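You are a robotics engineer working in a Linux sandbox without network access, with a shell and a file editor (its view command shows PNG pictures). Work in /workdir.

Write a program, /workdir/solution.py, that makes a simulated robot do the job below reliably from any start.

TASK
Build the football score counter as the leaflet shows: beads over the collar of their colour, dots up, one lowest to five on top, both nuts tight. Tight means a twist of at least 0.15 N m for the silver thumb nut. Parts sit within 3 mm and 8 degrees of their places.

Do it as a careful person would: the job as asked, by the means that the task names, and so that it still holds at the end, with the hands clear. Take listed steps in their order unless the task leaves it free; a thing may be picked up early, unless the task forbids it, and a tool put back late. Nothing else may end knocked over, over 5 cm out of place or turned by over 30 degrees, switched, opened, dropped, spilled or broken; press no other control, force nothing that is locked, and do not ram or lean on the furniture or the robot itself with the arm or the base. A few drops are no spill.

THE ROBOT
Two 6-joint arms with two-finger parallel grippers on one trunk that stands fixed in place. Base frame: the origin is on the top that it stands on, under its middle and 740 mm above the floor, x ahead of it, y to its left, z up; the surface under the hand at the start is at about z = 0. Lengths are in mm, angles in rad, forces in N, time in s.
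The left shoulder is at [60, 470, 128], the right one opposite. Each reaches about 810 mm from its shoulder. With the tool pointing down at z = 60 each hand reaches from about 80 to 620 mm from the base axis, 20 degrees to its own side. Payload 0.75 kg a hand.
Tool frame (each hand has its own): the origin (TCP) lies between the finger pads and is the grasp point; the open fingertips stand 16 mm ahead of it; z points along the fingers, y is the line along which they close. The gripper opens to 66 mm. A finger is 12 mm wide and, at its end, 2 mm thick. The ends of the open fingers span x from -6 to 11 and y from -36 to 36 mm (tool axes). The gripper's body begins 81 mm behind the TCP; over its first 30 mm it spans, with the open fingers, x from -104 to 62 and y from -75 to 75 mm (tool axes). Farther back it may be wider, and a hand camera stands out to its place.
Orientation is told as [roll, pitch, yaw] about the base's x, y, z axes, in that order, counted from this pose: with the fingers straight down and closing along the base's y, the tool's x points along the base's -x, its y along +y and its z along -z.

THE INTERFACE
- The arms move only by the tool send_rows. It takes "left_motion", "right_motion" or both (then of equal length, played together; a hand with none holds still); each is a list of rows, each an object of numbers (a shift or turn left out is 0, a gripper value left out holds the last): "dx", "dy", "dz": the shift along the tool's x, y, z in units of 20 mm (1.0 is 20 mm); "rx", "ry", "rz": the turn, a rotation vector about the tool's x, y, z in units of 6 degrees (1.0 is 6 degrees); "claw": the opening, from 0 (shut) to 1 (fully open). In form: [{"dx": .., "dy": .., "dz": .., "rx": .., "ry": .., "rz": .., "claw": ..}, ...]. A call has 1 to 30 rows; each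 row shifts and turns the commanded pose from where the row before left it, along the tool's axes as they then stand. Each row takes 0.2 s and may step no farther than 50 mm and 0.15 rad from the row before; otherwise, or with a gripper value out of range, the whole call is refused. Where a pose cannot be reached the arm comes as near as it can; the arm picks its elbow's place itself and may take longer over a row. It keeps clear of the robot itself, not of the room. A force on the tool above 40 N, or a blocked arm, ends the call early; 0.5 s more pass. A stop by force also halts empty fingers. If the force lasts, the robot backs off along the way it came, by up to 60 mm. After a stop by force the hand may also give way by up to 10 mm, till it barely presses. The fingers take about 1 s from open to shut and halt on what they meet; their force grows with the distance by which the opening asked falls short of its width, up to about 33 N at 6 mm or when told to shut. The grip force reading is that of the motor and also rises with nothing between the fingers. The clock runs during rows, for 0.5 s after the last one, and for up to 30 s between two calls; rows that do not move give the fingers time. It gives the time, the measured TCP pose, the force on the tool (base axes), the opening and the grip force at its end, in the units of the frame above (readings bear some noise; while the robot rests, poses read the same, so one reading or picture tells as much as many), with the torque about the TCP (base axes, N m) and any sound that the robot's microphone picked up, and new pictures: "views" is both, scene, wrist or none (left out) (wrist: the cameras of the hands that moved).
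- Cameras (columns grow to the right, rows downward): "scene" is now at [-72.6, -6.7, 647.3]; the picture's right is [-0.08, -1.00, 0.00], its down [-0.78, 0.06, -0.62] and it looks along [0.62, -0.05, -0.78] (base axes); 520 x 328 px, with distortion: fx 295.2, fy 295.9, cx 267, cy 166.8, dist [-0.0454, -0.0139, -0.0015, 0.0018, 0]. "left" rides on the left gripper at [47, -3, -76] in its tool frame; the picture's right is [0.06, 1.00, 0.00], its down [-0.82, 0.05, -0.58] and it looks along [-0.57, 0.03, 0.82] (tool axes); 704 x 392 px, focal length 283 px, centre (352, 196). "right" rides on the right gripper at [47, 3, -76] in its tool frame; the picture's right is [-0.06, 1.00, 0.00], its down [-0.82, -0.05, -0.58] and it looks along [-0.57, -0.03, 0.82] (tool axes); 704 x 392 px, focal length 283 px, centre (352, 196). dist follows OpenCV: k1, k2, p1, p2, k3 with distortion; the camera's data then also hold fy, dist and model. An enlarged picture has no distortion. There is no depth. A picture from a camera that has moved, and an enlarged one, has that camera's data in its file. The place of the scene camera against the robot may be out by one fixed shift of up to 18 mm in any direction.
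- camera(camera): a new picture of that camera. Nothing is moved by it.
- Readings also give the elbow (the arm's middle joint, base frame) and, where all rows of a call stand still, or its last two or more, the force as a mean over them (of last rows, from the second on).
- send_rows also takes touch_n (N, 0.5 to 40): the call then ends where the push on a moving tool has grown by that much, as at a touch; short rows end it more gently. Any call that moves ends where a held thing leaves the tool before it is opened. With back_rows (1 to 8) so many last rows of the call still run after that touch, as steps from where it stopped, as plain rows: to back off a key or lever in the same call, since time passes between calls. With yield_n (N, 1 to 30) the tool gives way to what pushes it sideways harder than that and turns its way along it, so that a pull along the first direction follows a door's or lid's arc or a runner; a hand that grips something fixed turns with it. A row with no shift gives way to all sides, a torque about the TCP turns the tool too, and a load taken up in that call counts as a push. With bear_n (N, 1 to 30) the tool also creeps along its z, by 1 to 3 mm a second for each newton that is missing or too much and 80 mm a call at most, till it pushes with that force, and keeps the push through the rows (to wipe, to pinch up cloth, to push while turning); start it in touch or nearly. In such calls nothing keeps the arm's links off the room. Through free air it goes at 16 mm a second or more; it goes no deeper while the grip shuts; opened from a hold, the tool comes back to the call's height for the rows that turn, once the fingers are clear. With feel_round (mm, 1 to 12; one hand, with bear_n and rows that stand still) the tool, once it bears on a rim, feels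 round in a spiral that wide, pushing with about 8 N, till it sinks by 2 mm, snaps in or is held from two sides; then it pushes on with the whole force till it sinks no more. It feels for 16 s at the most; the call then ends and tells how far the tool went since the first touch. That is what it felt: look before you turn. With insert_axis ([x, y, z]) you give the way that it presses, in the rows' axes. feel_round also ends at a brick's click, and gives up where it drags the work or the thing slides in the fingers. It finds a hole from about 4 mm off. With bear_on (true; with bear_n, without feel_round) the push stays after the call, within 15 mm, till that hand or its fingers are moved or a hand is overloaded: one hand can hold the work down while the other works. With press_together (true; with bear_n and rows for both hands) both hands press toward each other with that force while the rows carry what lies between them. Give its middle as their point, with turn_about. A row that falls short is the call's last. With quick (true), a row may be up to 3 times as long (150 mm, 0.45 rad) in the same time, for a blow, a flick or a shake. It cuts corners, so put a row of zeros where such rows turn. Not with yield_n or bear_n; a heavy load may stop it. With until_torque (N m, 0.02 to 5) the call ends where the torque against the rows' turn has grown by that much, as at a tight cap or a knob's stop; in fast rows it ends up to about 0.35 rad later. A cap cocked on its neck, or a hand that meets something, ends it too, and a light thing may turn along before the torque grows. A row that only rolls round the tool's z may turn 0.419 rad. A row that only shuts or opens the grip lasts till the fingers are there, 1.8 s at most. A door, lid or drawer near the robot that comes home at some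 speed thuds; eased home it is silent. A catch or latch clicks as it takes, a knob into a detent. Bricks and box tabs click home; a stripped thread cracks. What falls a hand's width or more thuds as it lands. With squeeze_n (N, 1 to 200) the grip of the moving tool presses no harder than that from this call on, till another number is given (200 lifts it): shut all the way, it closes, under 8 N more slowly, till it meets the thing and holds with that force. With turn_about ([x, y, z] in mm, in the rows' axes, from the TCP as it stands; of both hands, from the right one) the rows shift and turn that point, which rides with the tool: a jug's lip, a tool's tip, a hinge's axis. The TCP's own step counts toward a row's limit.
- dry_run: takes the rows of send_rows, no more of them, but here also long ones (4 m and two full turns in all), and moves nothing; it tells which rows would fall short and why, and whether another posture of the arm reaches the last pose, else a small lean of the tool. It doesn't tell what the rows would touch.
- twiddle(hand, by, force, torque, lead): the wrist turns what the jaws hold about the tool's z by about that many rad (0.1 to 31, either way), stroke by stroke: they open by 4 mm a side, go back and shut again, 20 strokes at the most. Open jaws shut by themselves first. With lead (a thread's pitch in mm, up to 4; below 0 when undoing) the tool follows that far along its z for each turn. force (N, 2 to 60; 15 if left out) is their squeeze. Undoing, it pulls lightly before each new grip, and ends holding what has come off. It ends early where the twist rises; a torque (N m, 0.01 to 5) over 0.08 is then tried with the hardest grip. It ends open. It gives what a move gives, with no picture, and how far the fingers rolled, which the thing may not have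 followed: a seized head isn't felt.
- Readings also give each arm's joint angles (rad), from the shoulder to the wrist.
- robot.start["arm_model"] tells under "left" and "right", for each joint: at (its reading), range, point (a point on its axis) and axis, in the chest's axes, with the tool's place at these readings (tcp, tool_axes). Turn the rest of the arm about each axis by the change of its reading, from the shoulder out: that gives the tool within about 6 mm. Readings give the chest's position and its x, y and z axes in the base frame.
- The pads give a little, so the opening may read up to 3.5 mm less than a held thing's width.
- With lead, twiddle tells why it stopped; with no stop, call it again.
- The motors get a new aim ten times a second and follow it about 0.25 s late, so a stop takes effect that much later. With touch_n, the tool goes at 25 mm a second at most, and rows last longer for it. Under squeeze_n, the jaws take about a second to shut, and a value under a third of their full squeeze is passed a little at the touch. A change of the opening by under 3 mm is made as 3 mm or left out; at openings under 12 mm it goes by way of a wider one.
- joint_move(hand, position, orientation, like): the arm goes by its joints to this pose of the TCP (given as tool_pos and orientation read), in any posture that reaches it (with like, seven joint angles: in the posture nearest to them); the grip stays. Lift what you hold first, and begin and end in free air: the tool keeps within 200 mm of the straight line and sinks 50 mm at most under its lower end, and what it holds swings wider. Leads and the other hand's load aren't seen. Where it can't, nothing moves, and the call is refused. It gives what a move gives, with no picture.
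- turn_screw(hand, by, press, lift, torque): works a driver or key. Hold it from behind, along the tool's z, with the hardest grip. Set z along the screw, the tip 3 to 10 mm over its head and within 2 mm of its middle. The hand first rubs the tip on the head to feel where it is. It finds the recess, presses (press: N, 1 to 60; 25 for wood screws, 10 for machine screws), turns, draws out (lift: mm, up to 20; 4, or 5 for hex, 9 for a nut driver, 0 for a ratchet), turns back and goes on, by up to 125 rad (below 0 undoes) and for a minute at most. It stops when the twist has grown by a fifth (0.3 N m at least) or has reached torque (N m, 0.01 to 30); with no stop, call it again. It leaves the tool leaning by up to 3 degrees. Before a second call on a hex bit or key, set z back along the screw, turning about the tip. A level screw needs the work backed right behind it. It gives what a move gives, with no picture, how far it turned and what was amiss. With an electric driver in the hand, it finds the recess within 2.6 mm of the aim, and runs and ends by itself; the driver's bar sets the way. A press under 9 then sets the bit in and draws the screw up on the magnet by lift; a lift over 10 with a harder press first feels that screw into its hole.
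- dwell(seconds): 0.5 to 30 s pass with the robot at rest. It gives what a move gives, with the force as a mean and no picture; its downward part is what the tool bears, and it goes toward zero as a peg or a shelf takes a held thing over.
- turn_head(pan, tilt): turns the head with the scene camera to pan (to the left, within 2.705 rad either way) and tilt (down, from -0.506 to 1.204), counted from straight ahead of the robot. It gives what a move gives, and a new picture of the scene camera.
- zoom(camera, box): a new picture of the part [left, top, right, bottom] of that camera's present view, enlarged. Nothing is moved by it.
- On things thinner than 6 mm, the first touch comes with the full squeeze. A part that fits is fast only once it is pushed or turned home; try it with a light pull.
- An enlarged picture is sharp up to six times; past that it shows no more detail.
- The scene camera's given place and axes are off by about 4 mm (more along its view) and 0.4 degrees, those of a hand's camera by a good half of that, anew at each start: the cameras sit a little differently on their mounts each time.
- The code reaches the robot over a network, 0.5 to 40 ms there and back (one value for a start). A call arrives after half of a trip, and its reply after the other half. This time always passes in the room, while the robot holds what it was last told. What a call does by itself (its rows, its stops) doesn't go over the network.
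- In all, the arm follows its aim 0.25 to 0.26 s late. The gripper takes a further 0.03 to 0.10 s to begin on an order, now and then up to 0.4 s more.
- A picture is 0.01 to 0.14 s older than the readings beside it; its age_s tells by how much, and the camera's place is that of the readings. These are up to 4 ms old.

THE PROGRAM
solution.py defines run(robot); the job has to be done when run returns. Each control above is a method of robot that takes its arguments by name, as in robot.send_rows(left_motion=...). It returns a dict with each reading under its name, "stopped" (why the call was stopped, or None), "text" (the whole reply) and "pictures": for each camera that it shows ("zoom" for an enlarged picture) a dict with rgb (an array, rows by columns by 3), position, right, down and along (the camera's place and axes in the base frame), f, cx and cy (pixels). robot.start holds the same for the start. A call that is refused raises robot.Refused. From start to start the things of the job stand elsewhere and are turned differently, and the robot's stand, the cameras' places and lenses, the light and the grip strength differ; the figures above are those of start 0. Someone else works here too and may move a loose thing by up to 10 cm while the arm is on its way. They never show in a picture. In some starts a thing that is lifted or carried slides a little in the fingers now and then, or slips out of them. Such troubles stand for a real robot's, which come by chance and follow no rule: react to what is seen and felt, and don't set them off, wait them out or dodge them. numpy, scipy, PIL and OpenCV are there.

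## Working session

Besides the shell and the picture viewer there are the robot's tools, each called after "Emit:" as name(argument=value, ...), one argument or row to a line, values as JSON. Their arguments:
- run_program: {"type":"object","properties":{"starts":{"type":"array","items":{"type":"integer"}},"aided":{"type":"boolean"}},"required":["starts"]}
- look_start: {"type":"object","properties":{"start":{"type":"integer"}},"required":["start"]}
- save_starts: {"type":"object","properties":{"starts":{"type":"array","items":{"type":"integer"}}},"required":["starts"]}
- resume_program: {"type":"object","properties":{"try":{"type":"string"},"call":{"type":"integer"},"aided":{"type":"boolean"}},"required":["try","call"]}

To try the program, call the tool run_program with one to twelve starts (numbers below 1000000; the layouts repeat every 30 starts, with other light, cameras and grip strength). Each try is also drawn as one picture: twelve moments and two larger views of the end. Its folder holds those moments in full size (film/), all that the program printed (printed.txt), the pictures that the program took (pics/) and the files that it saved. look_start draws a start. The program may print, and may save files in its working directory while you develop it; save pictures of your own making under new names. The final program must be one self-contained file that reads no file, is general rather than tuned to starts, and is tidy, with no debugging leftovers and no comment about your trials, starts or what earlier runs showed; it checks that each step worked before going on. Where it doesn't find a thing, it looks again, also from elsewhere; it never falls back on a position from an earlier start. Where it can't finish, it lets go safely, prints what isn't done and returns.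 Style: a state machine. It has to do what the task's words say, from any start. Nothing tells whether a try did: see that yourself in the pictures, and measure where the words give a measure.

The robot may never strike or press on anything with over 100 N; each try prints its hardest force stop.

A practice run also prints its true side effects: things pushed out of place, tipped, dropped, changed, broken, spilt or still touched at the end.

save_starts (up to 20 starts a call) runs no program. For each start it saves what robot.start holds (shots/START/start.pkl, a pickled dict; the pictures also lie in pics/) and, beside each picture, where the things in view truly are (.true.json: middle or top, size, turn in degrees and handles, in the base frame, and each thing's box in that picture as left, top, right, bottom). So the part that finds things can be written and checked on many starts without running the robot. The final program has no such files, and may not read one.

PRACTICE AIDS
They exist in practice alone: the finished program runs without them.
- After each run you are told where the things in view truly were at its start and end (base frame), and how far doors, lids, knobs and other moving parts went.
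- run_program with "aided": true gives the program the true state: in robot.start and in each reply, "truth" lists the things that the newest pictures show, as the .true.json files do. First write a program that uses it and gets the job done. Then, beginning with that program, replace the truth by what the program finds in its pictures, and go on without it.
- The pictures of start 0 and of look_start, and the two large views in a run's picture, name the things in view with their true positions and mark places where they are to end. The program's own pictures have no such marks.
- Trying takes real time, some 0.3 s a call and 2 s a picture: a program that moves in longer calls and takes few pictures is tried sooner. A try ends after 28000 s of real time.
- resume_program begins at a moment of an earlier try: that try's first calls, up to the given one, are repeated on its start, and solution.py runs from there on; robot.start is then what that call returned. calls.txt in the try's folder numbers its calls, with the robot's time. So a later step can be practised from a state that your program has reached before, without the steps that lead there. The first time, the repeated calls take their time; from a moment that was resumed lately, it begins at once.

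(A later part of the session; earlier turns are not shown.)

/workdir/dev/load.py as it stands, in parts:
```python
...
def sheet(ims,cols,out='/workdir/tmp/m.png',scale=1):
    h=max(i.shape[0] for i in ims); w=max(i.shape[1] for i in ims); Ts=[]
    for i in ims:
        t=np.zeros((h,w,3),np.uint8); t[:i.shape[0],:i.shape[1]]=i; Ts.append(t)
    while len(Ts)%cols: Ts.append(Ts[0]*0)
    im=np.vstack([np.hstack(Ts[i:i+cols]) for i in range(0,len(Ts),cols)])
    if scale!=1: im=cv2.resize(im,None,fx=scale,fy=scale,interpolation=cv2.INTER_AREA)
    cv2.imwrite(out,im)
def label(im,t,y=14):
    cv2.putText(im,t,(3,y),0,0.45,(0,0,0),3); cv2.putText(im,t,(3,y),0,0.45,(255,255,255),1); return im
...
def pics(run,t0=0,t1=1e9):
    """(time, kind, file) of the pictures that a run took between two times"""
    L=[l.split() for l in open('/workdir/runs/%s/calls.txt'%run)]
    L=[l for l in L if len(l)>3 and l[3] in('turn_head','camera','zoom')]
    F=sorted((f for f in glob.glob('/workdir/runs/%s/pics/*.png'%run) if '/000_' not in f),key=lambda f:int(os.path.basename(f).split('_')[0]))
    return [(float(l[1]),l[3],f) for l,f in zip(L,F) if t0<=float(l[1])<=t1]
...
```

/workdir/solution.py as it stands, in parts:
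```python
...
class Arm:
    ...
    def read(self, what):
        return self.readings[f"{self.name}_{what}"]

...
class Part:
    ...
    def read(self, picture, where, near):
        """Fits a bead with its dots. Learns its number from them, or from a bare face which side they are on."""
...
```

Emit:
run_program(
  starts=[432,433,434,435,436,437,438,439,440,441,442,443],
)

```text
start 432: the program ran to its end; ended at 845 s after 639 calls; force stops 0; side effects: none; picture: runs/045_start432/film.png
truly, at the start (base frame, mm): score counter foot middle [233.0, -37.0, 94.0], turned 82.0 degrees; red number one bead middle [128.0, 122.0, 14.0], turned 95.0 degrees; red number two bead middle [219.0, 224.0, 17.0], turned -84.0 degrees; red number three bead middle [393.0, 230.0, 9.0], turned -50.0 degrees; red number four bead middle [312.0, 81.0, 17.0], turned 20.0 degrees; red number five bead middle [243.0, 289.0, 17.0], turned -82.0 degrees; blue number one bead middle [213.0, -233.0, 17.0], turned 84.0 degrees; blue number two bead middle [127.0, -333.0, 13.0], turned -41.0 degrees; blue number three bead middle [177.0, -142.0, 17.0], turned 111.0 degrees; blue number four bead middle [247.0, -358.0, 14.0], turned -151.0 degrees; blue number five bead middle [319.0, -234.0, 17.0], turned -115.0 degrees; counter end bar middle [295.0, 180.0, 23.0], turned -90.0 degrees; silver thumb nut middle [380.0, 146.0, 10.0], turned 52.0 degrees; silver thumb nut middle [320.0, -300.0, 18.0], turned 92.0 degrees; score counter leaflet middle [525.0, -72.0, 133.0], turned -90.0 degrees; red bead board middle [230.0, 180.0, 8.0], turned -90.0 degrees
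truly, at the end (base frame, mm): score counter foot middle [243.0, -31.0, 94.0], turned 93.0 degrees; red number one bead middle [244.0, -63.0, 34.0], turned 120.0 degrees; red number two bead middle [244.0, -63.0, 52.0], turned -59.0 degrees; red number three bead middle [244.0, -62.0, 70.0], turned -79.0 degrees; red number four bead middle [243.0, -62.0, 88.0], turned 47.0 degrees; red number five bead middle [244.0, -63.0, 106.0], turned -50.0 degrees; blue number one bead middle [241.0, 1.0, 34.0], turned 71.0 degrees; blue number two bead middle [241.0, 1.0, 52.0], turned -103.0 degrees; blue number three bead middle [241.0, 1.0, 70.0], turned 136.0 degrees; blue number four bead middle [241.0, 1.0, 88.0], turned 108.0 degrees; blue number five bead middle [241.0, 2.0, 106.0], turned -101.0 degrees; counter end bar middle [243.0, -31.0, 172.0], turned -87.0 degrees; silver thumb nut middle [241.0, 1.0, 188.0], turned 123.0 degrees; silver thumb nut middle [244.0, -63.0, 188.0], turned -111.0 degrees; red-striped towel middle [296.0, 421.0, 20.0], its own corners [[391.0, 498.0, 2.0], [324.0, 413.0, 1.0], [233.0, 343.0, 1.0], [249.0, 530.0, 1.0]], 24% lying open; table football ball middle [357.0, -430.0, 22.0], turned 114.0 degrees
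The counter is built and both nuts are tight.

start 433: the program ran to its end; ended at 953 s after 695 calls; force stops 0; side effects: none; picture: runs/045_start433/film.png
truly, at the start (base frame, mm): score counter foot middle [275.0, 55.0, 94.0], turned -90.0 degrees; red number one bead middle [191.0, 171.0, 17.0], turned 88.0 degrees; red number two bead middle [242.0, 313.0, 17.0], turned 5.0 degrees; red number three bead middle [294.0, 299.0, 17.0], turned 11.0 degrees; red number four bead middle [413.0, 175.0, 9.0], turned 7.0 degrees; red number five bead middle [298.0, 396.0, 15.0], turned 29.0 degrees; blue number one bead middle [362.0, -225.0, 17.0], turned -158.0 degrees; blue number two bead middle [202.0, -258.0, 14.0], turned -106.0 degrees; blue number three bead middle [356.0, -125.0, 17.0], turned 87.0 degrees; blue number four bead middle [365.0, -55.0, 17.0], turned -89.0 degrees; blue number five bead middle [201.0, -115.0, 17.0], turned -25.0 degrees; counter end bar middle [345.0, 280.0, 23.0], turned -90.0 degrees; silver thumb nut middle [405.0, 233.0, 10.0], turned -61.0 degrees; silver thumb nut middle [301.0, -244.0, 18.0], turned -90.0 degrees; blue bead board middle [280.0, -140.0, 4.0], turned -90.0 degrees; red bead board middle [280.0, 280.0, 8.0], turned -90.0 degrees
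truly, at the end (base frame, mm): score counter foot middle [274.0, 57.0, 94.0], turned -85.0 degrees; red number one bead middle [272.0, 88.0, 34.0], turned 119.0 degrees; red number two bead middle [271.0, 88.0, 52.0], turned -10.0 degrees; red number three bead middle [272.0, 89.0, 70.0], turned -9.0 degrees; red number four bead middle [272.0, 89.0, 88.0], turned 124.0 degrees; red number five bead middle [271.0, 89.0, 106.0], turned -122.0 degrees; blue number one bead middle [278.0, 24.0, 34.0], turned 140.0 degrees; blue number two bead middle [278.0, 24.0, 52.0], turned 110.0 degrees; blue number three bead middle [276.0, 25.0, 70.0], turned -159.0 degrees; blue number four bead middle [277.0, 25.0, 88.0], turned -25.0 degrees; blue number five bead middle [278.0, 25.0, 106.0], turned -46.0 degrees; counter end bar middle [274.0, 57.0, 172.0], turned -85.0 degrees; silver thumb nut middle [272.0, 89.0, 188.0], turned 31.0 degrees; silver thumb nut middle [277.0, 25.0, 188.0], turned 159.0 degrees; table football ball middle [285.0, -366.0, 22.0], turned 88.0 degrees; small ball dish middle [285.0, -366.0, 10.0], turned -92.0 degrees
The counter is built and both nuts are tight.

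start 434: the program ran to its end; ended at 900 s after 681 calls; force stops 0; side effects: none; picture: runs/045_start434/film.png
truly, at the start (base frame, mm): score counter foot middle [289.0, 76.0, 94.0], turned -34.0 degrees; red number one bead middle [222.0, 243.0, 17.0], turned -172.0 degrees; red number two bead middle [196.0, 388.0, 17.0], turned 14.0 degrees; red number three bead middle [406.0, 350.0, 9.0], turned 51.0 degrees; red number four bead middle [321.0, 357.0, 17.0], turned -62.0 degrees; red number five bead middle [194.0, 303.0, 17.0], turned -90.0 degrees; blue number one bead middle [302.0, -76.0, 17.0], turned -14.0 degrees; blue number two bead middle [360.0, -204.0, 17.0], turned -44.0 degrees; blue number three bead middle [198.0, -140.0, 17.0], turned -37.0 degrees; blue number four bead middle [235.0, -248.0, 17.0], turned -33.0 degrees; blue number five bead middle [380.0, -112.0, 17.0], turned -37.0 degrees; counter end bar middle [420.0, 168.0, 7.0], turned 98.0 degrees; silver thumb nut middle [298.0, 295.0, 18.0], turned 113.0 degrees; silver thumb nut middle [215.0, -194.0, 18.0], turned 56.0 degrees; red bead board middle [280.0, 280.0, 8.0], turned -90.0 degrees; blue bead board middle [293.0, -140.0, 4.0], turned -84.0 degrees
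truly, at the end (base frame, mm): score counter foot middle [287.0, 76.0, 94.0], turned -38.0 degrees; red number one bead middle [261.0, 96.0, 34.0], turned 176.0 degrees; red number two bead middle [261.0, 96.0, 52.0], turned -15.0 degrees; red number three bead middle [261.0, 96.0, 70.0], turned 3.0 degrees; red number four bead middle [262.0, 96.0, 88.0], turned -66.0 degrees; red number five bead middle [261.0, 96.0, 106.0], turned -108.0 degrees; blue number one bead middle [312.0, 56.0, 34.0], turned -4.0 degrees; blue number two bead middle [312.0, 56.0, 52.0], turned -99.0 degrees; blue number three bead middle [312.0, 56.0, 70.0], turned -69.0 degrees; blue number four bead middle [312.0, 57.0, 88.0], turned -39.0 degrees; blue number five bead middle [312.0, 57.0, 106.0], turned -29.0 degrees; counter end bar middle [287.0, 76.0, 172.0], turned 142.0 degrees; silver thumb nut middle [261.0, 96.0, 188.0], turned -164.0 degrees; silver thumb nut middle [312.0, 57.0, 188.0], turned 101.0 degrees; table football ball middle [300.0, -384.0, 22.0], turned 110.0 degrees; small ball dish middle [300.0, -384.0, 10.0], turned -70.0 degrees
The counter is built and both nuts are tight.

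start 435: the program ran to its end; ended at 946 s after 715 calls; force stops 0; side effects: none; picture: runs/045_start435/film.png
truly, at the start (base frame, mm): score counter foot middle [337.0, 11.0, 94.0], turned -84.0 degrees; red number one bead middle [309.0, 182.0, 17.0], turned -73.0 degrees; red number two bead middle [274.0, 249.0, 17.0], turned -27.0 degrees; red number three bead middle [370.0, 168.0, 17.0], turned 96.0 degrees; red number four bead middle [384.0, 235.0, 17.0], turned 68.0 degrees; red number five bead middle [315.0, 352.0, 13.0], turned 88.0 degrees; blue number one bead middle [429.0, -75.0, 14.0], turned 48.0 degrees; blue number two bead middle [407.0, -199.0, 17.0], turned 160.0 degrees; blue number three bead middle [283.0, -98.0, 17.0], turned 132.0 degrees; blue number four bead middle [237.0, -264.0, 17.0], turned 56.0 degrees; blue number five bead middle [342.0, -140.0, 17.0], turned -94.0 degrees; counter end bar middle [470.0, 271.0, 7.0], turned 82.0 degrees; silver thumb nut middle [380.0, 319.0, 18.0], turned -74.0 degrees; silver thumb nut middle [368.0, -266.0, 18.0], turned 77.0 degrees; blue bead board middle [330.0, -190.0, 4.0], turned -90.0 degrees; red bead board middle [327.0, 230.0, 8.0], turned -91.0 degrees
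truly, at the end (base frame, mm): score counter foot middle [331.0, -10.0, 94.0], turned -108.0 degrees; red number one bead middle [341.0, 21.0, 34.0], turned -66.0 degrees; red number two bead middle [341.0, 21.0, 52.0], turned -50.0 degrees; red number three bead middle [341.0, 20.0, 70.0], turned 43.0 degrees; red number four bead middle [342.0, 21.0, 88.0], turned -34.0 degrees; red number five bead middle [341.0, 21.0, 106.0], turned -87.0 degrees; blue number one bead middle [321.0, -41.0, 34.0], turned 130.0 degrees; blue number two bead middle [321.0, -41.0, 52.0], turned -170.0 degrees; blue number three bead middle [322.0, -40.0, 70.0], turned 94.0 degrees; blue number four bead middle [322.0, -41.0, 88.0], turned 62.0 degrees; blue number five bead middle [321.0, -41.0, 106.0], turned -87.0 degrees; counter end bar middle [331.0, -9.0, 172.0], turned 72.0 degrees; silver thumb nut middle [341.0, 20.0, 188.0], turned -17.0 degrees; silver thumb nut middle [322.0, -41.0, 188.0], turned -164.0 degrees; red-striped towel middle [396.0, 471.0, 20.0], its own corners [[491.0, 548.0, 2.0], [424.0, 463.0, 1.0], [333.0, 393.0, 1.0], [349.0, 580.0, 1.0]], 24% lying open; table football ball middle [447.0, -377.0, 22.0], turned 123.0 degrees
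The counter is built and both nuts are tight.

start 436: the program ran to its end; ended at 947 s after 693 calls; force stops 0; side effects: none; picture: runs/045_start436/film.png
truly, at the start (base frame, mm): score counter foot middle [289.0, 51.0, 94.0], turned -16.0 degrees; red number one bead middle [295.0, 184.0, 17.0], turned 9.0 degrees; red number two bead middle [227.0, 314.0, 14.0], turned 35.0 degrees; red number three bead middle [356.0, 249.0, 17.0], turned -132.0 degrees; red number four bead middle [335.0, 350.0, 17.0], turned -90.0 degrees; red number five bead middle [261.0, 238.0, 17.0], turned -109.0 degrees; blue number one bead middle [351.0, -110.0, 17.0], turned -130.0 degrees; blue number two bead middle [348.0, -52.0, 17.0], turned -116.0 degrees; blue number three bead middle [235.0, -74.0, 17.0], turned -96.0 degrees; blue number four bead middle [310.0, -172.0, 17.0], turned -138.0 degrees; blue number five bead middle [428.0, -69.0, 15.0], turned -88.0 degrees; counter end bar middle [434.0, 359.0, 14.0], turned -39.0 degrees; silver thumb nut middle [381.0, 160.0, 12.0], turned 141.0 degrees; silver thumb nut middle [247.0, -167.0, 18.0], turned -70.0 degrees; blue bead board middle [328.0, -151.0, 4.0], turned -88.0 degrees; red bead board middle [330.0, 280.0, 8.0], turned -90.0 degrees
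truly, at the end (base frame, mm): score counter foot middle [292.0, 55.0, 94.0], turned -12.0 degrees; red number one bead middle [260.0, 61.0, 34.0], turned -1.0 degrees; red number two bead middle [260.0, 61.0, 52.0], turned 108.0 degrees; red number three bead middle [261.0, 62.0, 70.0], turned -150.0 degrees; red number four bead middle [261.0, 61.0, 88.0], turned -136.0 degrees; red number five bead middle [261.0, 61.0, 106.0], turned -106.0 degrees; blue number one bead middle [324.0, 48.0, 34.0], turned -178.0 degrees; blue number two bead middle [323.0, 48.0, 52.0], turned -91.0 degrees; blue number three bead middle [324.0, 48.0, 70.0], turned -117.0 degrees; blue number four bead middle [324.0, 48.0, 88.0], turned -162.0 degrees; blue number five bead middle [323.0, 48.0, 106.0], turned -7.0 degrees; counter end bar middle [292.0, 55.0, 172.0], turned -11.0 degrees; silver thumb nut middle [324.0, 48.0, 188.0], turned 104.0 degrees; silver thumb nut middle [261.0, 61.0, 188.0], turned 116.0 degrees; red-striped towel middle [396.0, 521.0, 20.0], its own corners [[491.0, 598.0, 2.0], [424.0, 513.0, 1.0], [333.0, 443.0, 1.0], [349.0, 630.0, 1.0]], 24% lying open; table football ball middle [445.0, -365.0, 22.0], turned 65.0 degrees
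The counter is built and both nuts are tight.

start 437: the program ran to its end; ended at 891 s after 674 calls; force stops 0; side effects: none; picture: runs/045_start437/film.png
truly, at the start (base frame, mm): score counter foot middle [277.0, 67.0, 94.0], turned -171.0 degrees; red number one bead middle [175.0, 201.0, 14.0], turned -55.0 degrees; red number two bead middle [194.0, 362.0, 17.0], turned -57.0 degrees; red number three bead middle [390.0, 164.0, 9.0], turned 111.0 degrees; red number four bead middle [482.0, 309.0, 9.0], turned -134.0 degrees; red number five bead middle [177.0, 294.0, 14.0], turned -87.0 degrees; blue number one bead middle [196.0, -209.0, 17.0], turned -106.0 degrees; blue number two bead middle [373.0, -66.0, 17.0], turned -117.0 degrees; blue number three bead middle [382.0, -154.0, 15.0], turned 30.0 degrees; blue number four bead middle [272.0, -95.0, 17.0], turned -1.0 degrees; blue number five bead middle [293.0, -21.0, 14.0], turned -45.0 degrees; counter end bar middle [312.0, 282.0, 20.0], turned -52.0 degrees; silver thumb nut middle [329.0, 191.0, 18.0], turned 171.0 degrees; silver thumb nut middle [170.0, -64.0, 12.0], turned 105.0 degrees; blue bead board middle [280.0, -140.0, 4.0], turned -90.0 degrees; table football ball middle [305.0, -310.0, 22.0], turned 94.0 degrees
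truly, at the end (base frame, mm): score counter foot middle [275.0, 68.0, 94.0], turned -172.0 degrees; blue number one bead middle [243.0, 63.0, 34.0], turned -138.0 degrees; blue number two bead middle [243.0, 64.0, 52.0], turned -116.0 degrees; blue number three bead middle [243.0, 63.0, 70.0], turned 142.0 degrees; blue number four bead middle [243.0, 64.0, 88.0], turned -7.0 degrees; blue number five bead middle [244.0, 63.0, 106.0], turned -26.0 degrees; counter end bar middle [274.0, 68.0, 172.0], turned 8.0 degrees; silver thumb nut middle [306.0, 72.0, 188.0], turned -93.0 degrees; silver thumb nut middle [243.0, 63.0, 188.0], turned -173.0 degrees; red-striped towel middle [346.0, 521.0, 20.0], its own corners [[441.0, 598.0, 2.0], [374.0, 513.0, 1.0], [283.0, 443.0, 1.0], [299.0, 630.0, 1.0]], 24% lying open; table football ball middle [305.0, -310.0, 22.0], turned 94.0 degrees; small ball dish middle [305.0, -310.0, 10.0], turned -86.0 degrees; red bead board middle [280.0, 280.0, 8.0], turned -90.0 degrees; blue bead board middle [280.0, -140.0, 4.0], turned -90.0 degrees
The counter is built and both nuts are tight.

start 438: the program ran to its end; ended at 900 s after 688 calls; force stops 0; side effects: none; picture: runs/045_start438/film.png
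truly, at the start (base frame, mm): score counter foot middle [356.0, 1.0, 94.0], turned 7.0 degrees; red number one bead middle [242.0, 144.0, 17.0], turned -2.0 degrees; red number two bead middle [247.0, 319.0, 17.0], turned -3.0 degrees; red number three bead middle [321.0, 159.0, 17.0], turned 129.0 degrees; red number four bead middle [487.0, 236.0, 9.0], turned -105.0 degrees; red number five bead middle [276.0, 253.0, 17.0], turned 169.0 degrees; blue number one bead middle [303.0, -213.0, 17.0], turned -75.0 degrees; blue number two bead middle [373.0, -96.0, 17.0], turned 34.0 degrees; blue number three bead middle [427.0, -130.0, 17.0], turned 103.0 degrees; blue number four bead middle [401.0, -185.0, 17.0], turned -139.0 degrees; blue number five bead middle [383.0, -285.0, 17.0], turned 121.0 degrees; counter end bar middle [380.0, 264.0, 23.0], turned -145.0 degrees; silver thumb nut middle [466.0, 125.0, 10.0], turned -36.0 degrees; silver thumb nut middle [300.0, -139.0, 18.0], turned 137.0 degrees; blue bead board middle [330.0, -192.0, 4.0], turned -93.0 degrees; red bead board middle [330.0, 230.0, 8.0], turned -90.0 degrees
truly, at the end (base frame, mm): score counter foot middle [263.0, 10.0, 94.0], turned 36.0 degrees; red number one bead middle [237.0, -10.0, 34.0], turned -60.0 degrees; red number two bead middle [237.0, -10.0, 52.0], turned -141.0 degrees; red number three bead middle [238.0, -9.0, 70.0], turned 72.0 degrees; red number four bead middle [237.0, -9.0, 88.0], turned 114.0 degrees; red number five bead middle [238.0, -9.0, 106.0], turned 130.0 degrees; blue number one bead middle [289.0, 28.0, 34.0], turned -39.0 degrees; blue number two bead middle [289.0, 28.0, 52.0], turned 60.0 degrees; blue number three bead middle [289.0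, 28.0, 70.0], turned -84.0 degrees; blue number four bead middle [289.0, 29.0, 88.0], turned -114.0 degrees; blue number five bead middle [289.0, 29.0, 106.0], turned 156.0 degrees; counter end bar middle [263.0, 9.0, 172.0], turned -144.0 degrees; silver thumb nut middle [289.0, 28.0, 188.0], turned 73.0 degrees; silver thumb nut middle [237.0, -9.0, 188.0], turned -107.0 degrees; table football ball middle [353.0, -385.0, 22.0], turned 101.0 degrees; small ball dish middle [353.0, -385.0, 10.0], turned -79.0 degrees
The counter is built and both nuts are tight.

start 439: the program ran to its end; ended at 943 s after 689 calls; force stops 0; side effects: none; picture: runs/045_start439/film.png
truly, at the start (base frame, mm): score counter foot middle [161.0, 62.0, 94.0], turned 127.0 degrees; red number one bead middle [143.0, 288.0, 17.0], turned -134.0 degrees; red number two bead middle [299.0, 388.0, 17.0], turned 139.0 degrees; red number three bead middle [399.0, 279.0, 9.0], turned 71.0 degrees; red number four bead middle [328.0, 160.0, 14.0], turned -15.0 degrees; red number five bead middle [197.0, 289.0, 17.0], turned -171.0 degrees; blue number one bead middle [295.0, -131.0, 17.0], turned 110.0 degrees; blue number two bead middle [224.0, -53.0, 17.0], turned 93.0 degrees; blue number three bead middle [236.0, -162.0, 17.0], turned 44.0 degrees; blue number four bead middle [163.0, -50.0, 17.0], turned 109.0 degrees; blue number five bead middle [326.0, -235.0, 14.0], turned 128.0 degrees; counter end bar middle [295.0, 280.0, 23.0], turned -90.0 degrees; silver thumb nut middle [232.0, 175.0, 18.0], turned -71.0 degrees; silver thumb nut middle [243.0, -249.0, 18.0], turned 132.0 degrees; score counter leaflet middle [489.0, -16.0, 133.0],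 turned -90.0 degrees; blue bead board middle [223.0, -141.0, 4.0], turned -90.0 degrees
truly, at the end (base frame, mm): score counter foot middle [243.0, 63.0, 94.0], turned 169.0 degrees; red number one bead middle [275.0, 57.0, 34.0], turned -67.0 degrees; red number two bead middle [275.0, 57.0, 52.0], turned 133.0 degrees; red number three bead middle [274.0, 57.0, 70.0], turned 33.0 degrees; red number four bead middle [274.0, 58.0, 88.0], turned -55.0 degrees; red number five bead middle [275.0, 58.0, 106.0], turned -169.0 degrees; blue number one bead middle [213.0, 69.0, 34.0], turned 71.0 degrees; blue number two bead middle [212.0, 69.0, 52.0], turned 20.0 degrees; blue number three bead middle [212.0, 69.0, 70.0], turned 50.0 degrees; blue number four bead middle [211.0, 69.0, 88.0], turned 57.0 degrees; blue number five bead middle [212.0, 69.0, 106.0], turned -115.0 degrees; counter end bar middle [243.0, 64.0, 172.0], turned -11.0 degrees; silver thumb nut middle [212.0, 69.0, 188.0], turned -6.0 degrees; silver thumb nut middle [275.0, 57.0, 188.0], turned -153.0 degrees; red-striped towel middle [296.0, 521.0, 20.0], its own corners [[391.0, 598.0, 2.0], [324.0, 513.0, 1.0], [233.0, 443.0, 1.0], [249.0, 630.0, 1.0]], 24% lying open; table football ball middle [345.0, -345.0, 22.0], turned 74.0 degrees
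The counter is built and both nuts are tight.

start 440: the program ran to its end; ended at 942 s after 703 calls; force stops 0; side effects: none; picture: runs/045_start440/film.png
truly, at the start (base frame, mm): score counter foot middle [347.0, 11.0, 94.0], turned 31.0 degrees; red number one bead middle [252.0, 138.0, 17.0], turned 63.0 degrees; red number two bead middle [387.0, 338.0, 17.0], turned -179.0 degrees; red number three bead middle [388.0, 212.0, 17.0], turned 153.0 degrees; red number four bead middle [335.0, 300.0, 17.0], turned -90.0 degrees; red number five bead middle [270.0, 230.0, 17.0], turned -90.0 degrees; blue number one bead middle [264.0, -166.0, 17.0], turned -150.0 degrees; blue number two bead middle [318.0, -223.0, 17.0], turned -172.0 degrees; blue number three bead middle [375.0, -257.0, 17.0], turned -30.0 degrees; blue number four bead middle [245.0, -283.0, 17.0], turned 26.0 degrees; blue number five bead middle [437.0, -229.0, 13.0], turned 148.0 degrees; counter end bar middle [469.0, 225.0, 7.0], turned -83.0 degrees; silver thumb nut middle [419.0, 124.0, 18.0], turned -8.0 degrees; silver thumb nut middle [402.0, -98.0, 18.0], turned 65.0 degrees; red bead board middle [330.0, 230.0, 8.0], turned -90.0 degrees; blue bead board middle [330.0, -190.0, 4.0], turned -90.0 degrees
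truly, at the end (base frame, mm): score counter foot middle [296.0, 10.0, 94.0], turned 54.0 degrees; red number one bead middle [277.0, -17.0, 34.0], turned 60.0 degrees; red number two bead middle [277.0, -16.0, 52.0], turned 56.0 degrees; red number three bead middle [278.0, -16.0, 70.0], turned 124.0 degrees; red number four bead middle [277.0, -16.0, 88.0], turned -151.0 degrees; red number five bead middle [278.0, -16.0, 106.0], turned -144.0 degrees; blue number one bead middle [315.0, 35.0, 34.0], turned 136.0 degrees; blue number two bead middle [314.0, 35.0, 52.0], turned 9.0 degrees; blue number three bead middle [314.0, 35.0, 70.0], turned 174.0 degrees; blue number four bead middle [314.0, 36.0, 88.0], turned 66.0 degrees; blue number five bead middle [315.0, 35.0, 106.0], turned -77.0 degrees; counter end bar middle [296.0, 9.0, 172.0], turned -126.0 degrees; silver thumb nut middle [314.0, 36.0, 188.0], turned 90.0 degrees; silver thumb nut middle [277.0, -16.0, 188.0], turned -149.0 degrees; table football ball middle [392.0, -416.0, 22.0], turned 54.0 degrees; red-striped towel middle [396.0, 471.0, 20.0], its own corners [[491.0, 548.0, 2.0], [424.0, 463.0, 1.0], [333.0, 393.0, 1.0], [349.0, 580.0, 1.0]], 24% lying open
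The counter is built and both nuts are tight.

start 441: the program ran to its end; ended at 1101 s after 800 calls; force stops 0; side effects: none; picture: runs/045_start441/film.png
truly, at the start (base frame, mm): score counter foot middle [350.0, -48.0, 94.0], turned -164.0 degrees; red number one bead middle [270.0, 110.0, 17.0], turned -90.0 degrees; red number two bead middle [270.0, 250.0, 17.0], turned -90.0 degrees; red number three bead middle [365.0, 159.0, 17.0], turned -133.0 degrees; red number four bead middle [479.0, 67.0, 9.0], turned -147.0 degrees; red number five bead middle [236.0, 182.0, 17.0], turned -115.0 degrees; blue number one bead middle [402.0, -270.0, 17.0], turned -156.0 degrees; blue number two bead middle [340.0, -267.0, 17.0], turned 83.0 degrees; blue number three bead middle [240.0, -145.0, 17.0], turned 118.0 degrees; blue number four bead middle [352.0, -336.0, 17.0], turned 69.0 degrees; blue number five bead middle [378.0, -147.0, 17.0], turned -44.0 degrees; counter end bar middle [444.0, 271.0, 15.0], turned 33.0 degrees; silver thumb nut middle [467.0, 168.0, 10.0], turned 16.0 degrees; silver thumb nut middle [425.0, -357.0, 12.0], turned -91.0 degrees; blue bead board middle [330.0, -240.0, 4.0], turned -90.0 degrees; red bead board middle [330.0, 180.0, 8.0], turned -90.0 degrees
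truly, at the end (base frame, mm): score counter foot middle [327.0, -70.0, 94.0], turned -176.0 degrees; red number one bead middle [358.0, -67.0, 34.0], turned 5.0 degrees; red number two bead middle [358.0, -67.0, 52.0], turned -24.0 degrees; red number three bead middle [358.0, -67.0, 70.0], turned -131.0 degrees; red number four bead middle [358.0, -67.0, 88.0], turned 139.0 degrees; red number five bead middle [359.0, -67.0, 106.0], turned 10.0 degrees; blue number one bead middle [294.0, -72.0, 34.0], turned -152.0 degrees; blue number two bead middle [295.0, -72.0, 52.0], turned 90.0 degrees; blue number three bead middle [295.0, -73.0, 70.0], turned 74.0 degrees; blue number four bead middle [294.0, -72.0, 88.0], turned 92.0 degrees; blue number five bead middle [294.0, -73.0, 106.0], turned -56.0 degrees; counter end bar middle [326.0, -69.0, 172.0], turned -176.0 degrees; silver thumb nut middle [359.0, -67.0, 188.0], turned -33.0 degrees; silver thumb nut middle [295.0, -72.0, 188.0], turned -37.0 degrees; table football ball middle [336.0, -438.0, 22.0], turned 125.0 degrees; small ball dish middle [336.0, -438.0, 10.0], turned -55.0 degrees
The counter is built and both nuts are tight.

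start 442: the program ran to its end; ended at 960 s after 703 calls; force stops 0; side effects: none; picture: runs/045_start442/film.png
truly, at the start (base frame, mm): score counter foot middle [328.0, -53.0, 94.0], turned -166.0 degrees; red number one bead middle [252.0, 127.0, 17.0], turned -135.0 degrees; red number two bead middle [290.0, 300.0, 14.0], turned 173.0 degrees; red number three bead middle [480.0, 79.0, 9.0], turned 68.0 degrees; red number four bead middle [335.0, 250.0, 17.0], turned -90.0 degrees; red number five bead middle [283.0, 211.0, 17.0], turned -8.0 degrees; blue number one bead middle [321.0, -225.0, 17.0], turned 96.0 degrees; blue number two bead middle [236.0, -333.0, 17.0], turned 87.0 degrees; blue number three bead middle [410.0, -212.0, 17.0], turned 167.0 degrees; blue number four bead middle [407.0, -269.0, 17.0], turned 106.0 degrees; blue number five bead middle [397.0, -341.0, 17.0], turned -148.0 degrees; counter end bar middle [436.0, 237.0, 14.0], turned 140.0 degrees; silver thumb nut middle [344.0, 97.0, 18.0], turned -96.0 degrees; silver thumb nut middle [323.0, -291.0, 18.0], turned 158.0 degrees; blue bead board middle [330.0, -240.0, 4.0], turned -90.0 degrees; red bead board middle [330.0, 180.0, 8.0], turned -90.0 degrees
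truly, at the end (base frame, mm): score counter foot middle [309.0, -67.0, 94.0], turned -171.0 degrees; red number one bead middle [340.0, -62.0, 34.0], turned -81.0 degrees; red number two bead middle [340.0, -62.0, 52.0], turned -27.0 degrees; red number three bead middle [340.0, -61.0, 70.0], turned 8.0 degrees; red number four bead middle [340.0, -61.0, 88.0], turned -82.0 degrees; red number five bead middle [341.0, -62.0, 106.0], turned -8.0 degrees; blue number one bead middle [278.0, -72.0, 34.0], turned 110.0 degrees; blue number two bead middle [278.0, -71.0, 52.0], turned 149.0 degrees; blue number three bead middle [277.0, -71.0, 70.0], turned 156.0 degrees; blue number four bead middle [277.0, -71.0, 88.0], turned 132.0 degrees; blue number five bead middle [278.0, -71.0, 106.0], turned -111.0 degrees; counter end bar middle [309.0, -67.0, 172.0], turned -171.0 degrees; silver thumb nut middle [340.0, -62.0, 188.0], turned -136.0 degrees; silver thumb nut middle [277.0, -72.0, 188.0], turned -74.0 degrees; table football ball middle [368.0, -476.0, 22.0], turned 110.0 degrees; red-striped towel middle [396.0, 421.0, 20.0], its own corners [[491.0, 498.0, 2.0], [424.0, 413.0, 1.0], [333.0, 343.0, 1.0], [349.0, 530.0, 1.0]], 24% lying open
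The counter is built and both nuts are tight.

start 443: the program ran to its end; ended at 1049 s after 791 calls; force stops 0; side effects: none; picture: runs/045_start443/film.png
truly, at the start (base frame, mm): score counter foot middle [189.0, 46.0, 94.0], turned 7.0 degrees; red number one bead middle [180.0, 161.0, 17.0], turned -45.0 degrees; red number two bead middle [160.0, 331.0, 17.0], turned 58.0 degrees; red number three bead middle [221.0, 271.0, 17.0], turned 166.0 degrees; red number four bead middle [368.0, 291.0, 9.0], turned -35.0 degrees; red number five bead middle [129.0, 246.0, 15.0], turned 22.0 degrees; blue number one bead middle [218.0, -88.0, 17.0], turned 98.0 degrees; blue number two bead middle [287.0, -106.0, 17.0], turned -54.0 degrees; blue number three bead middle [212.0, -293.0, 17.0], turned -173.0 degrees; blue number four bead middle [126.0, -97.0, 14.0], turned -81.0 degrees; blue number five bead middle [237.0, -226.0, 17.0], turned -136.0 degrees; counter end bar middle [295.0, 230.0, 23.0], turned -90.0 degrees; silver thumb nut middle [301.0, 112.0, 10.0], turned -84.0 degrees; silver thumb nut middle [100.0, -322.0, 10.0], turned 163.0 degrees; score counter leaflet middle [487.0, 28.0, 133.0], turned -87.0 degrees; red bead board middle [230.0, 230.0, 8.0], turned -90.0 degrees
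truly, at the end (base frame, mm): score counter foot middle [243.0, 58.0, 94.0], turned -2.0 degrees; red number one bead middle [212.0, 59.0, 34.0], turned 50.0 degrees; red number two bead middle [212.0, 59.0, 52.0], turned 71.0 degrees; red number three bead middle [211.0, 58.0, 70.0], turned -173.0 degrees; red number four bead middle [212.0, 58.0, 88.0], turned 160.0 degrees; red number five bead middle [211.0, 59.0, 106.0], turned 73.0 degrees; blue number one bead middle [275.0, 56.0, 34.0], turned 85.0 degrees; blue number two bead middle [276.0, 56.0, 52.0], turned -44.0 degrees; blue number three bead middle [276.0, 56.0, 70.0], turned -153.0 degrees; blue number four bead middle [276.0, 56.0, 88.0], turned -123.0 degrees; blue number five bead middle [275.0, 57.0, 106.0], turned 109.0 degrees; counter end bar middle [244.0, 58.0, 172.0], turned -3.0 degrees; silver thumb nut middle [211.0, 59.0, 188.0], turned -114.0 degrees; silver thumb nut middle [275.0, 57.0, 188.0], turned -40.0 degrees; red-striped towel middle [296.0, 471.0, 20.0], its own corners [[391.0, 548.0, 2.0], [324.0, 463.0, 1.0], [233.0, 393.0, 1.0], [249.0, 580.0, 1.0]], 24% lying open; table football ball middle [275.0, -374.0, 22.0], turned 125.0 degrees
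The counter is built and both nuts are tight.
```

```bash
cd /workdir; cmp solution.py tmp/solution_045.py && echo same; grep -n "DEV\|log(" solution.py | cut -c1-120; ls runs/045_start437/film | tr '\n' ' '; echo; cut -d' ' -f4- runs/045_start4*/calls.txt | sort | uniq -c | sort -rn | head; cat > tmp/t32.py <<'EOF'
exec(open('/workdir/dev/load.py').read())
ims=[]
for n in range(432,444):
    run='045_start%d'%n; P=pics(run); f=P[-1][2]
    im=cv2.imread(f)[:,100:420]; ims.append(label(cv2.resize(im,None,fx=1.25,fy=1.25,interpolation=cv2.INTER_CUBIC),str(n)))
sheet(ims,4)
EOF
python tmp/t32.py
```

```text
same
1330:        r, g, b = np.moveaxis(np.log(cv2.GaussianBlur(rgb.astype(np.float32), (0, 0), 0.8) + 8), -1, 0)
00_0s.png 01_41s.png 02_98s.png 03_140s.png 04_198s.png 05_291s.png 06_398s.png 07_506s.png 08_597s.png 09_674s.png 10_795s.png 11_891s.png 
   4268 send_rows
   2734 zoom
    813 joint_move
    572 camera
     72 dry_run
     12 turn_head
```

View /workdir/runs/045_start437/film.png

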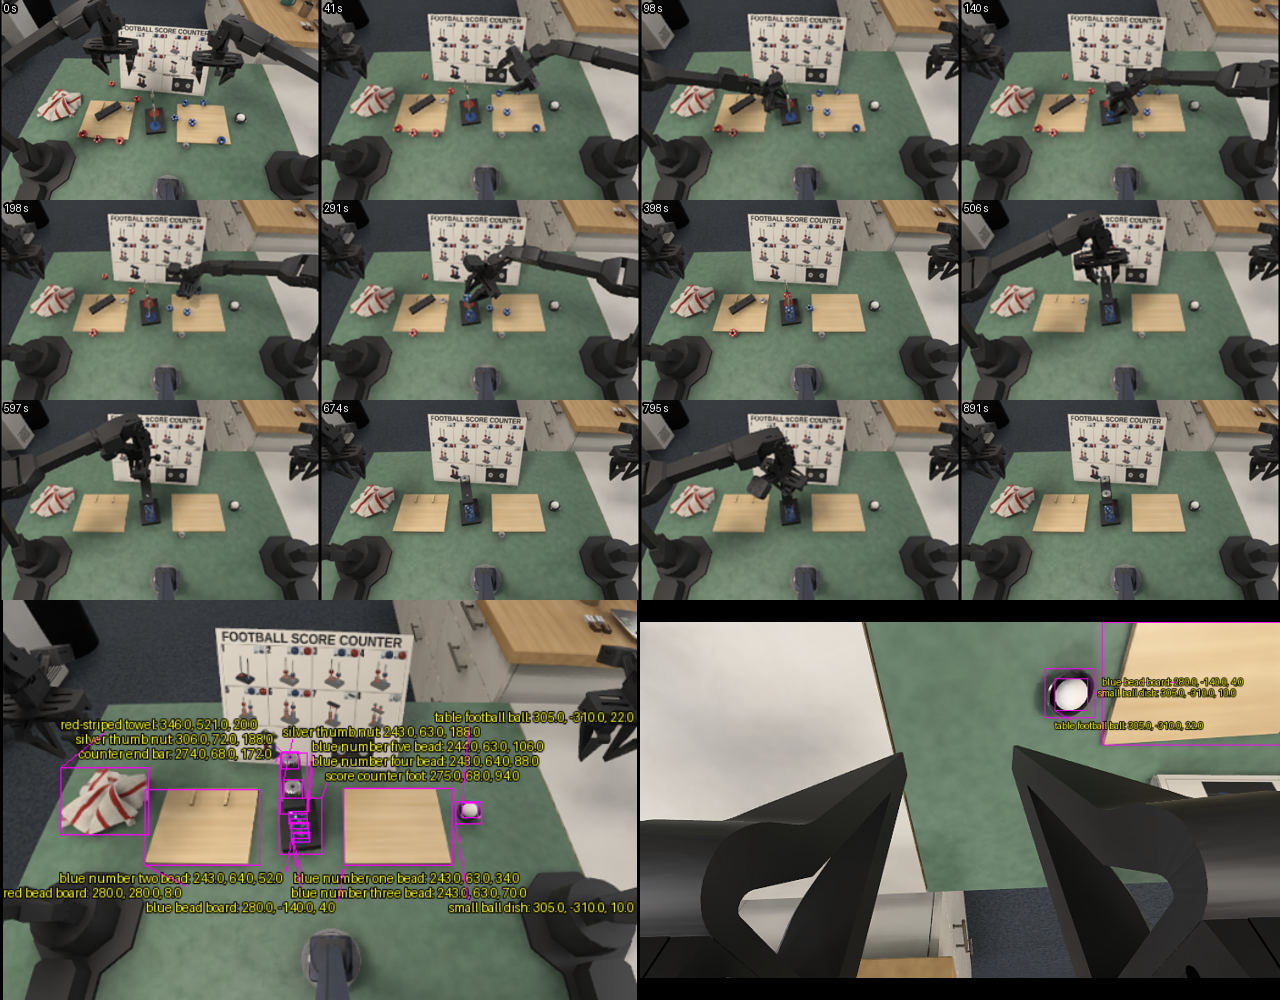

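```bash
cd /workdir && cmp solution.py tmp/solution_045.py && echo same && wc -l solution.py && ls runs | grep 045 && cat tmp/t32.py && cat tmp/show.py && python -m py_compile solution.py && echo ok
```

```text
same
2471 solution.py
045_start432
045_start433
045_start434
045_start435
045_start436
045_start437
045_start438
045_start439
045_start440
045_start441
045_start442
045_start443
exec(open('/workdir/dev/load.py').read())
ims=[]
for n in range(432,444):
    run='045_start%d'%n; P=pics(run); f=P[-1][2]
    im=cv2.imread(f)[:,100:420]; ims.append(label(cv2.resize(im,None,fx=1.25,fy=1.25,interpolation=cv2.INTER_CUBIC),str(n)))
sheet(ims,4)
import sys
exec(open('/workdir/dev/load.py').read())
run,t0,t1=sys.argv[1],float(sys.argv[2]),float(sys.argv[3]); only=sys.argv[4] if len(sys.argv)>4 else ''
W=int(os.environ.get("W",260)); P=pics(run,t0,t1); ims=[]; k=0
while k<len(P):
    t,kind,f=P[k]
    if kind=='camera' and 'scene' in f: k+=7; continue
    k+=1
    d=json.load(open(f[:-4]+'.json')); head=d['position'][2]>550 and d['position'][0]<50
    if (only=='hand' and head) or (only=='head' and not head): continue
    im=cv2.imread(f); im=cv2.resize(im,(W,int(W*im.shape[0]/im.shape[1])),interpolation=cv2.INTER_AREA)
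    ims.append(label(im,'%.0f %s'%(t,os.path.basename(f)[:-4])))
print(len(ims)); sheet(ims[:42],1560//W)
ok
```

View /workdir/tmp/m.png

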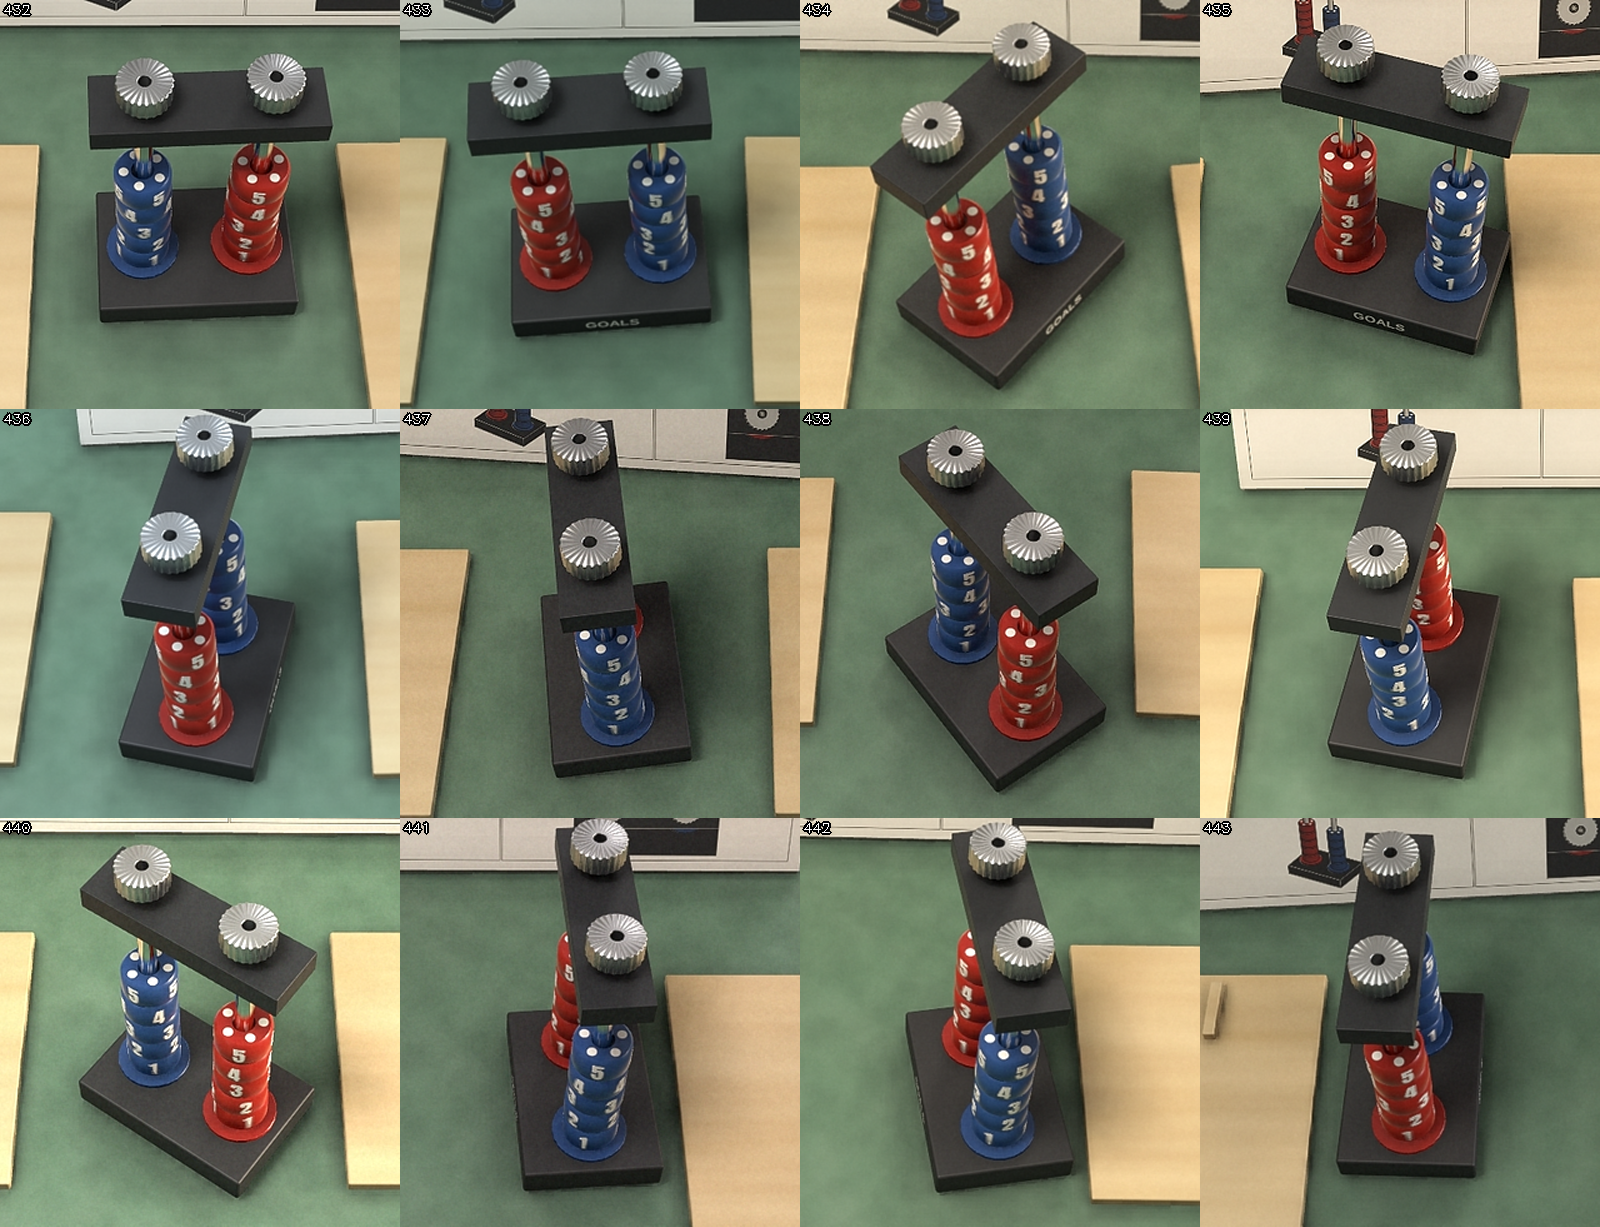

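```bash
cd /workdir && W=312 python tmp/show.py 045_start437 380 760 hand; ls runs/045_start437 runs/045_start437/film; cat runs/045_start437/printed.txt; for n in $(seq 432 443); do echo -n "$n: "; cat runs/045_start$n/printed.txt | tr '\n' '|' | cut -c1-200; echo; done
```

```text
36
runs/045_start437:
calls.txt
film
film.png
pics
printed.txt
solution.py

runs/045_start437/film:
00_0s.png
01_41s.png
02_98s.png
03_140s.png
04_198s.png
05_291s.png
06_398s.png
07_506s.png
08_597s.png
09_674s.png
10_795s.png
11_891s.png
The counter is built and both nuts are tight.
432: The counter is built and both nuts are tight.|

433: The counter is built and both nuts are tight.|

434: The counter is built and both nuts are tight.|

435: The counter is built and both nuts are tight.|

436: The counter is built and both nuts are tight.|

437: The counter is built and both nuts are tight.|

438: The counter is built and both nuts are tight.|

439: The counter is built and both nuts are tight.|

440: The counter is built and both nuts are tight.|

441: The counter is built and both nuts are tight.|

442: The counter is built and both nuts are tight.|

443: The counter is built and both nuts are tight.|
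```

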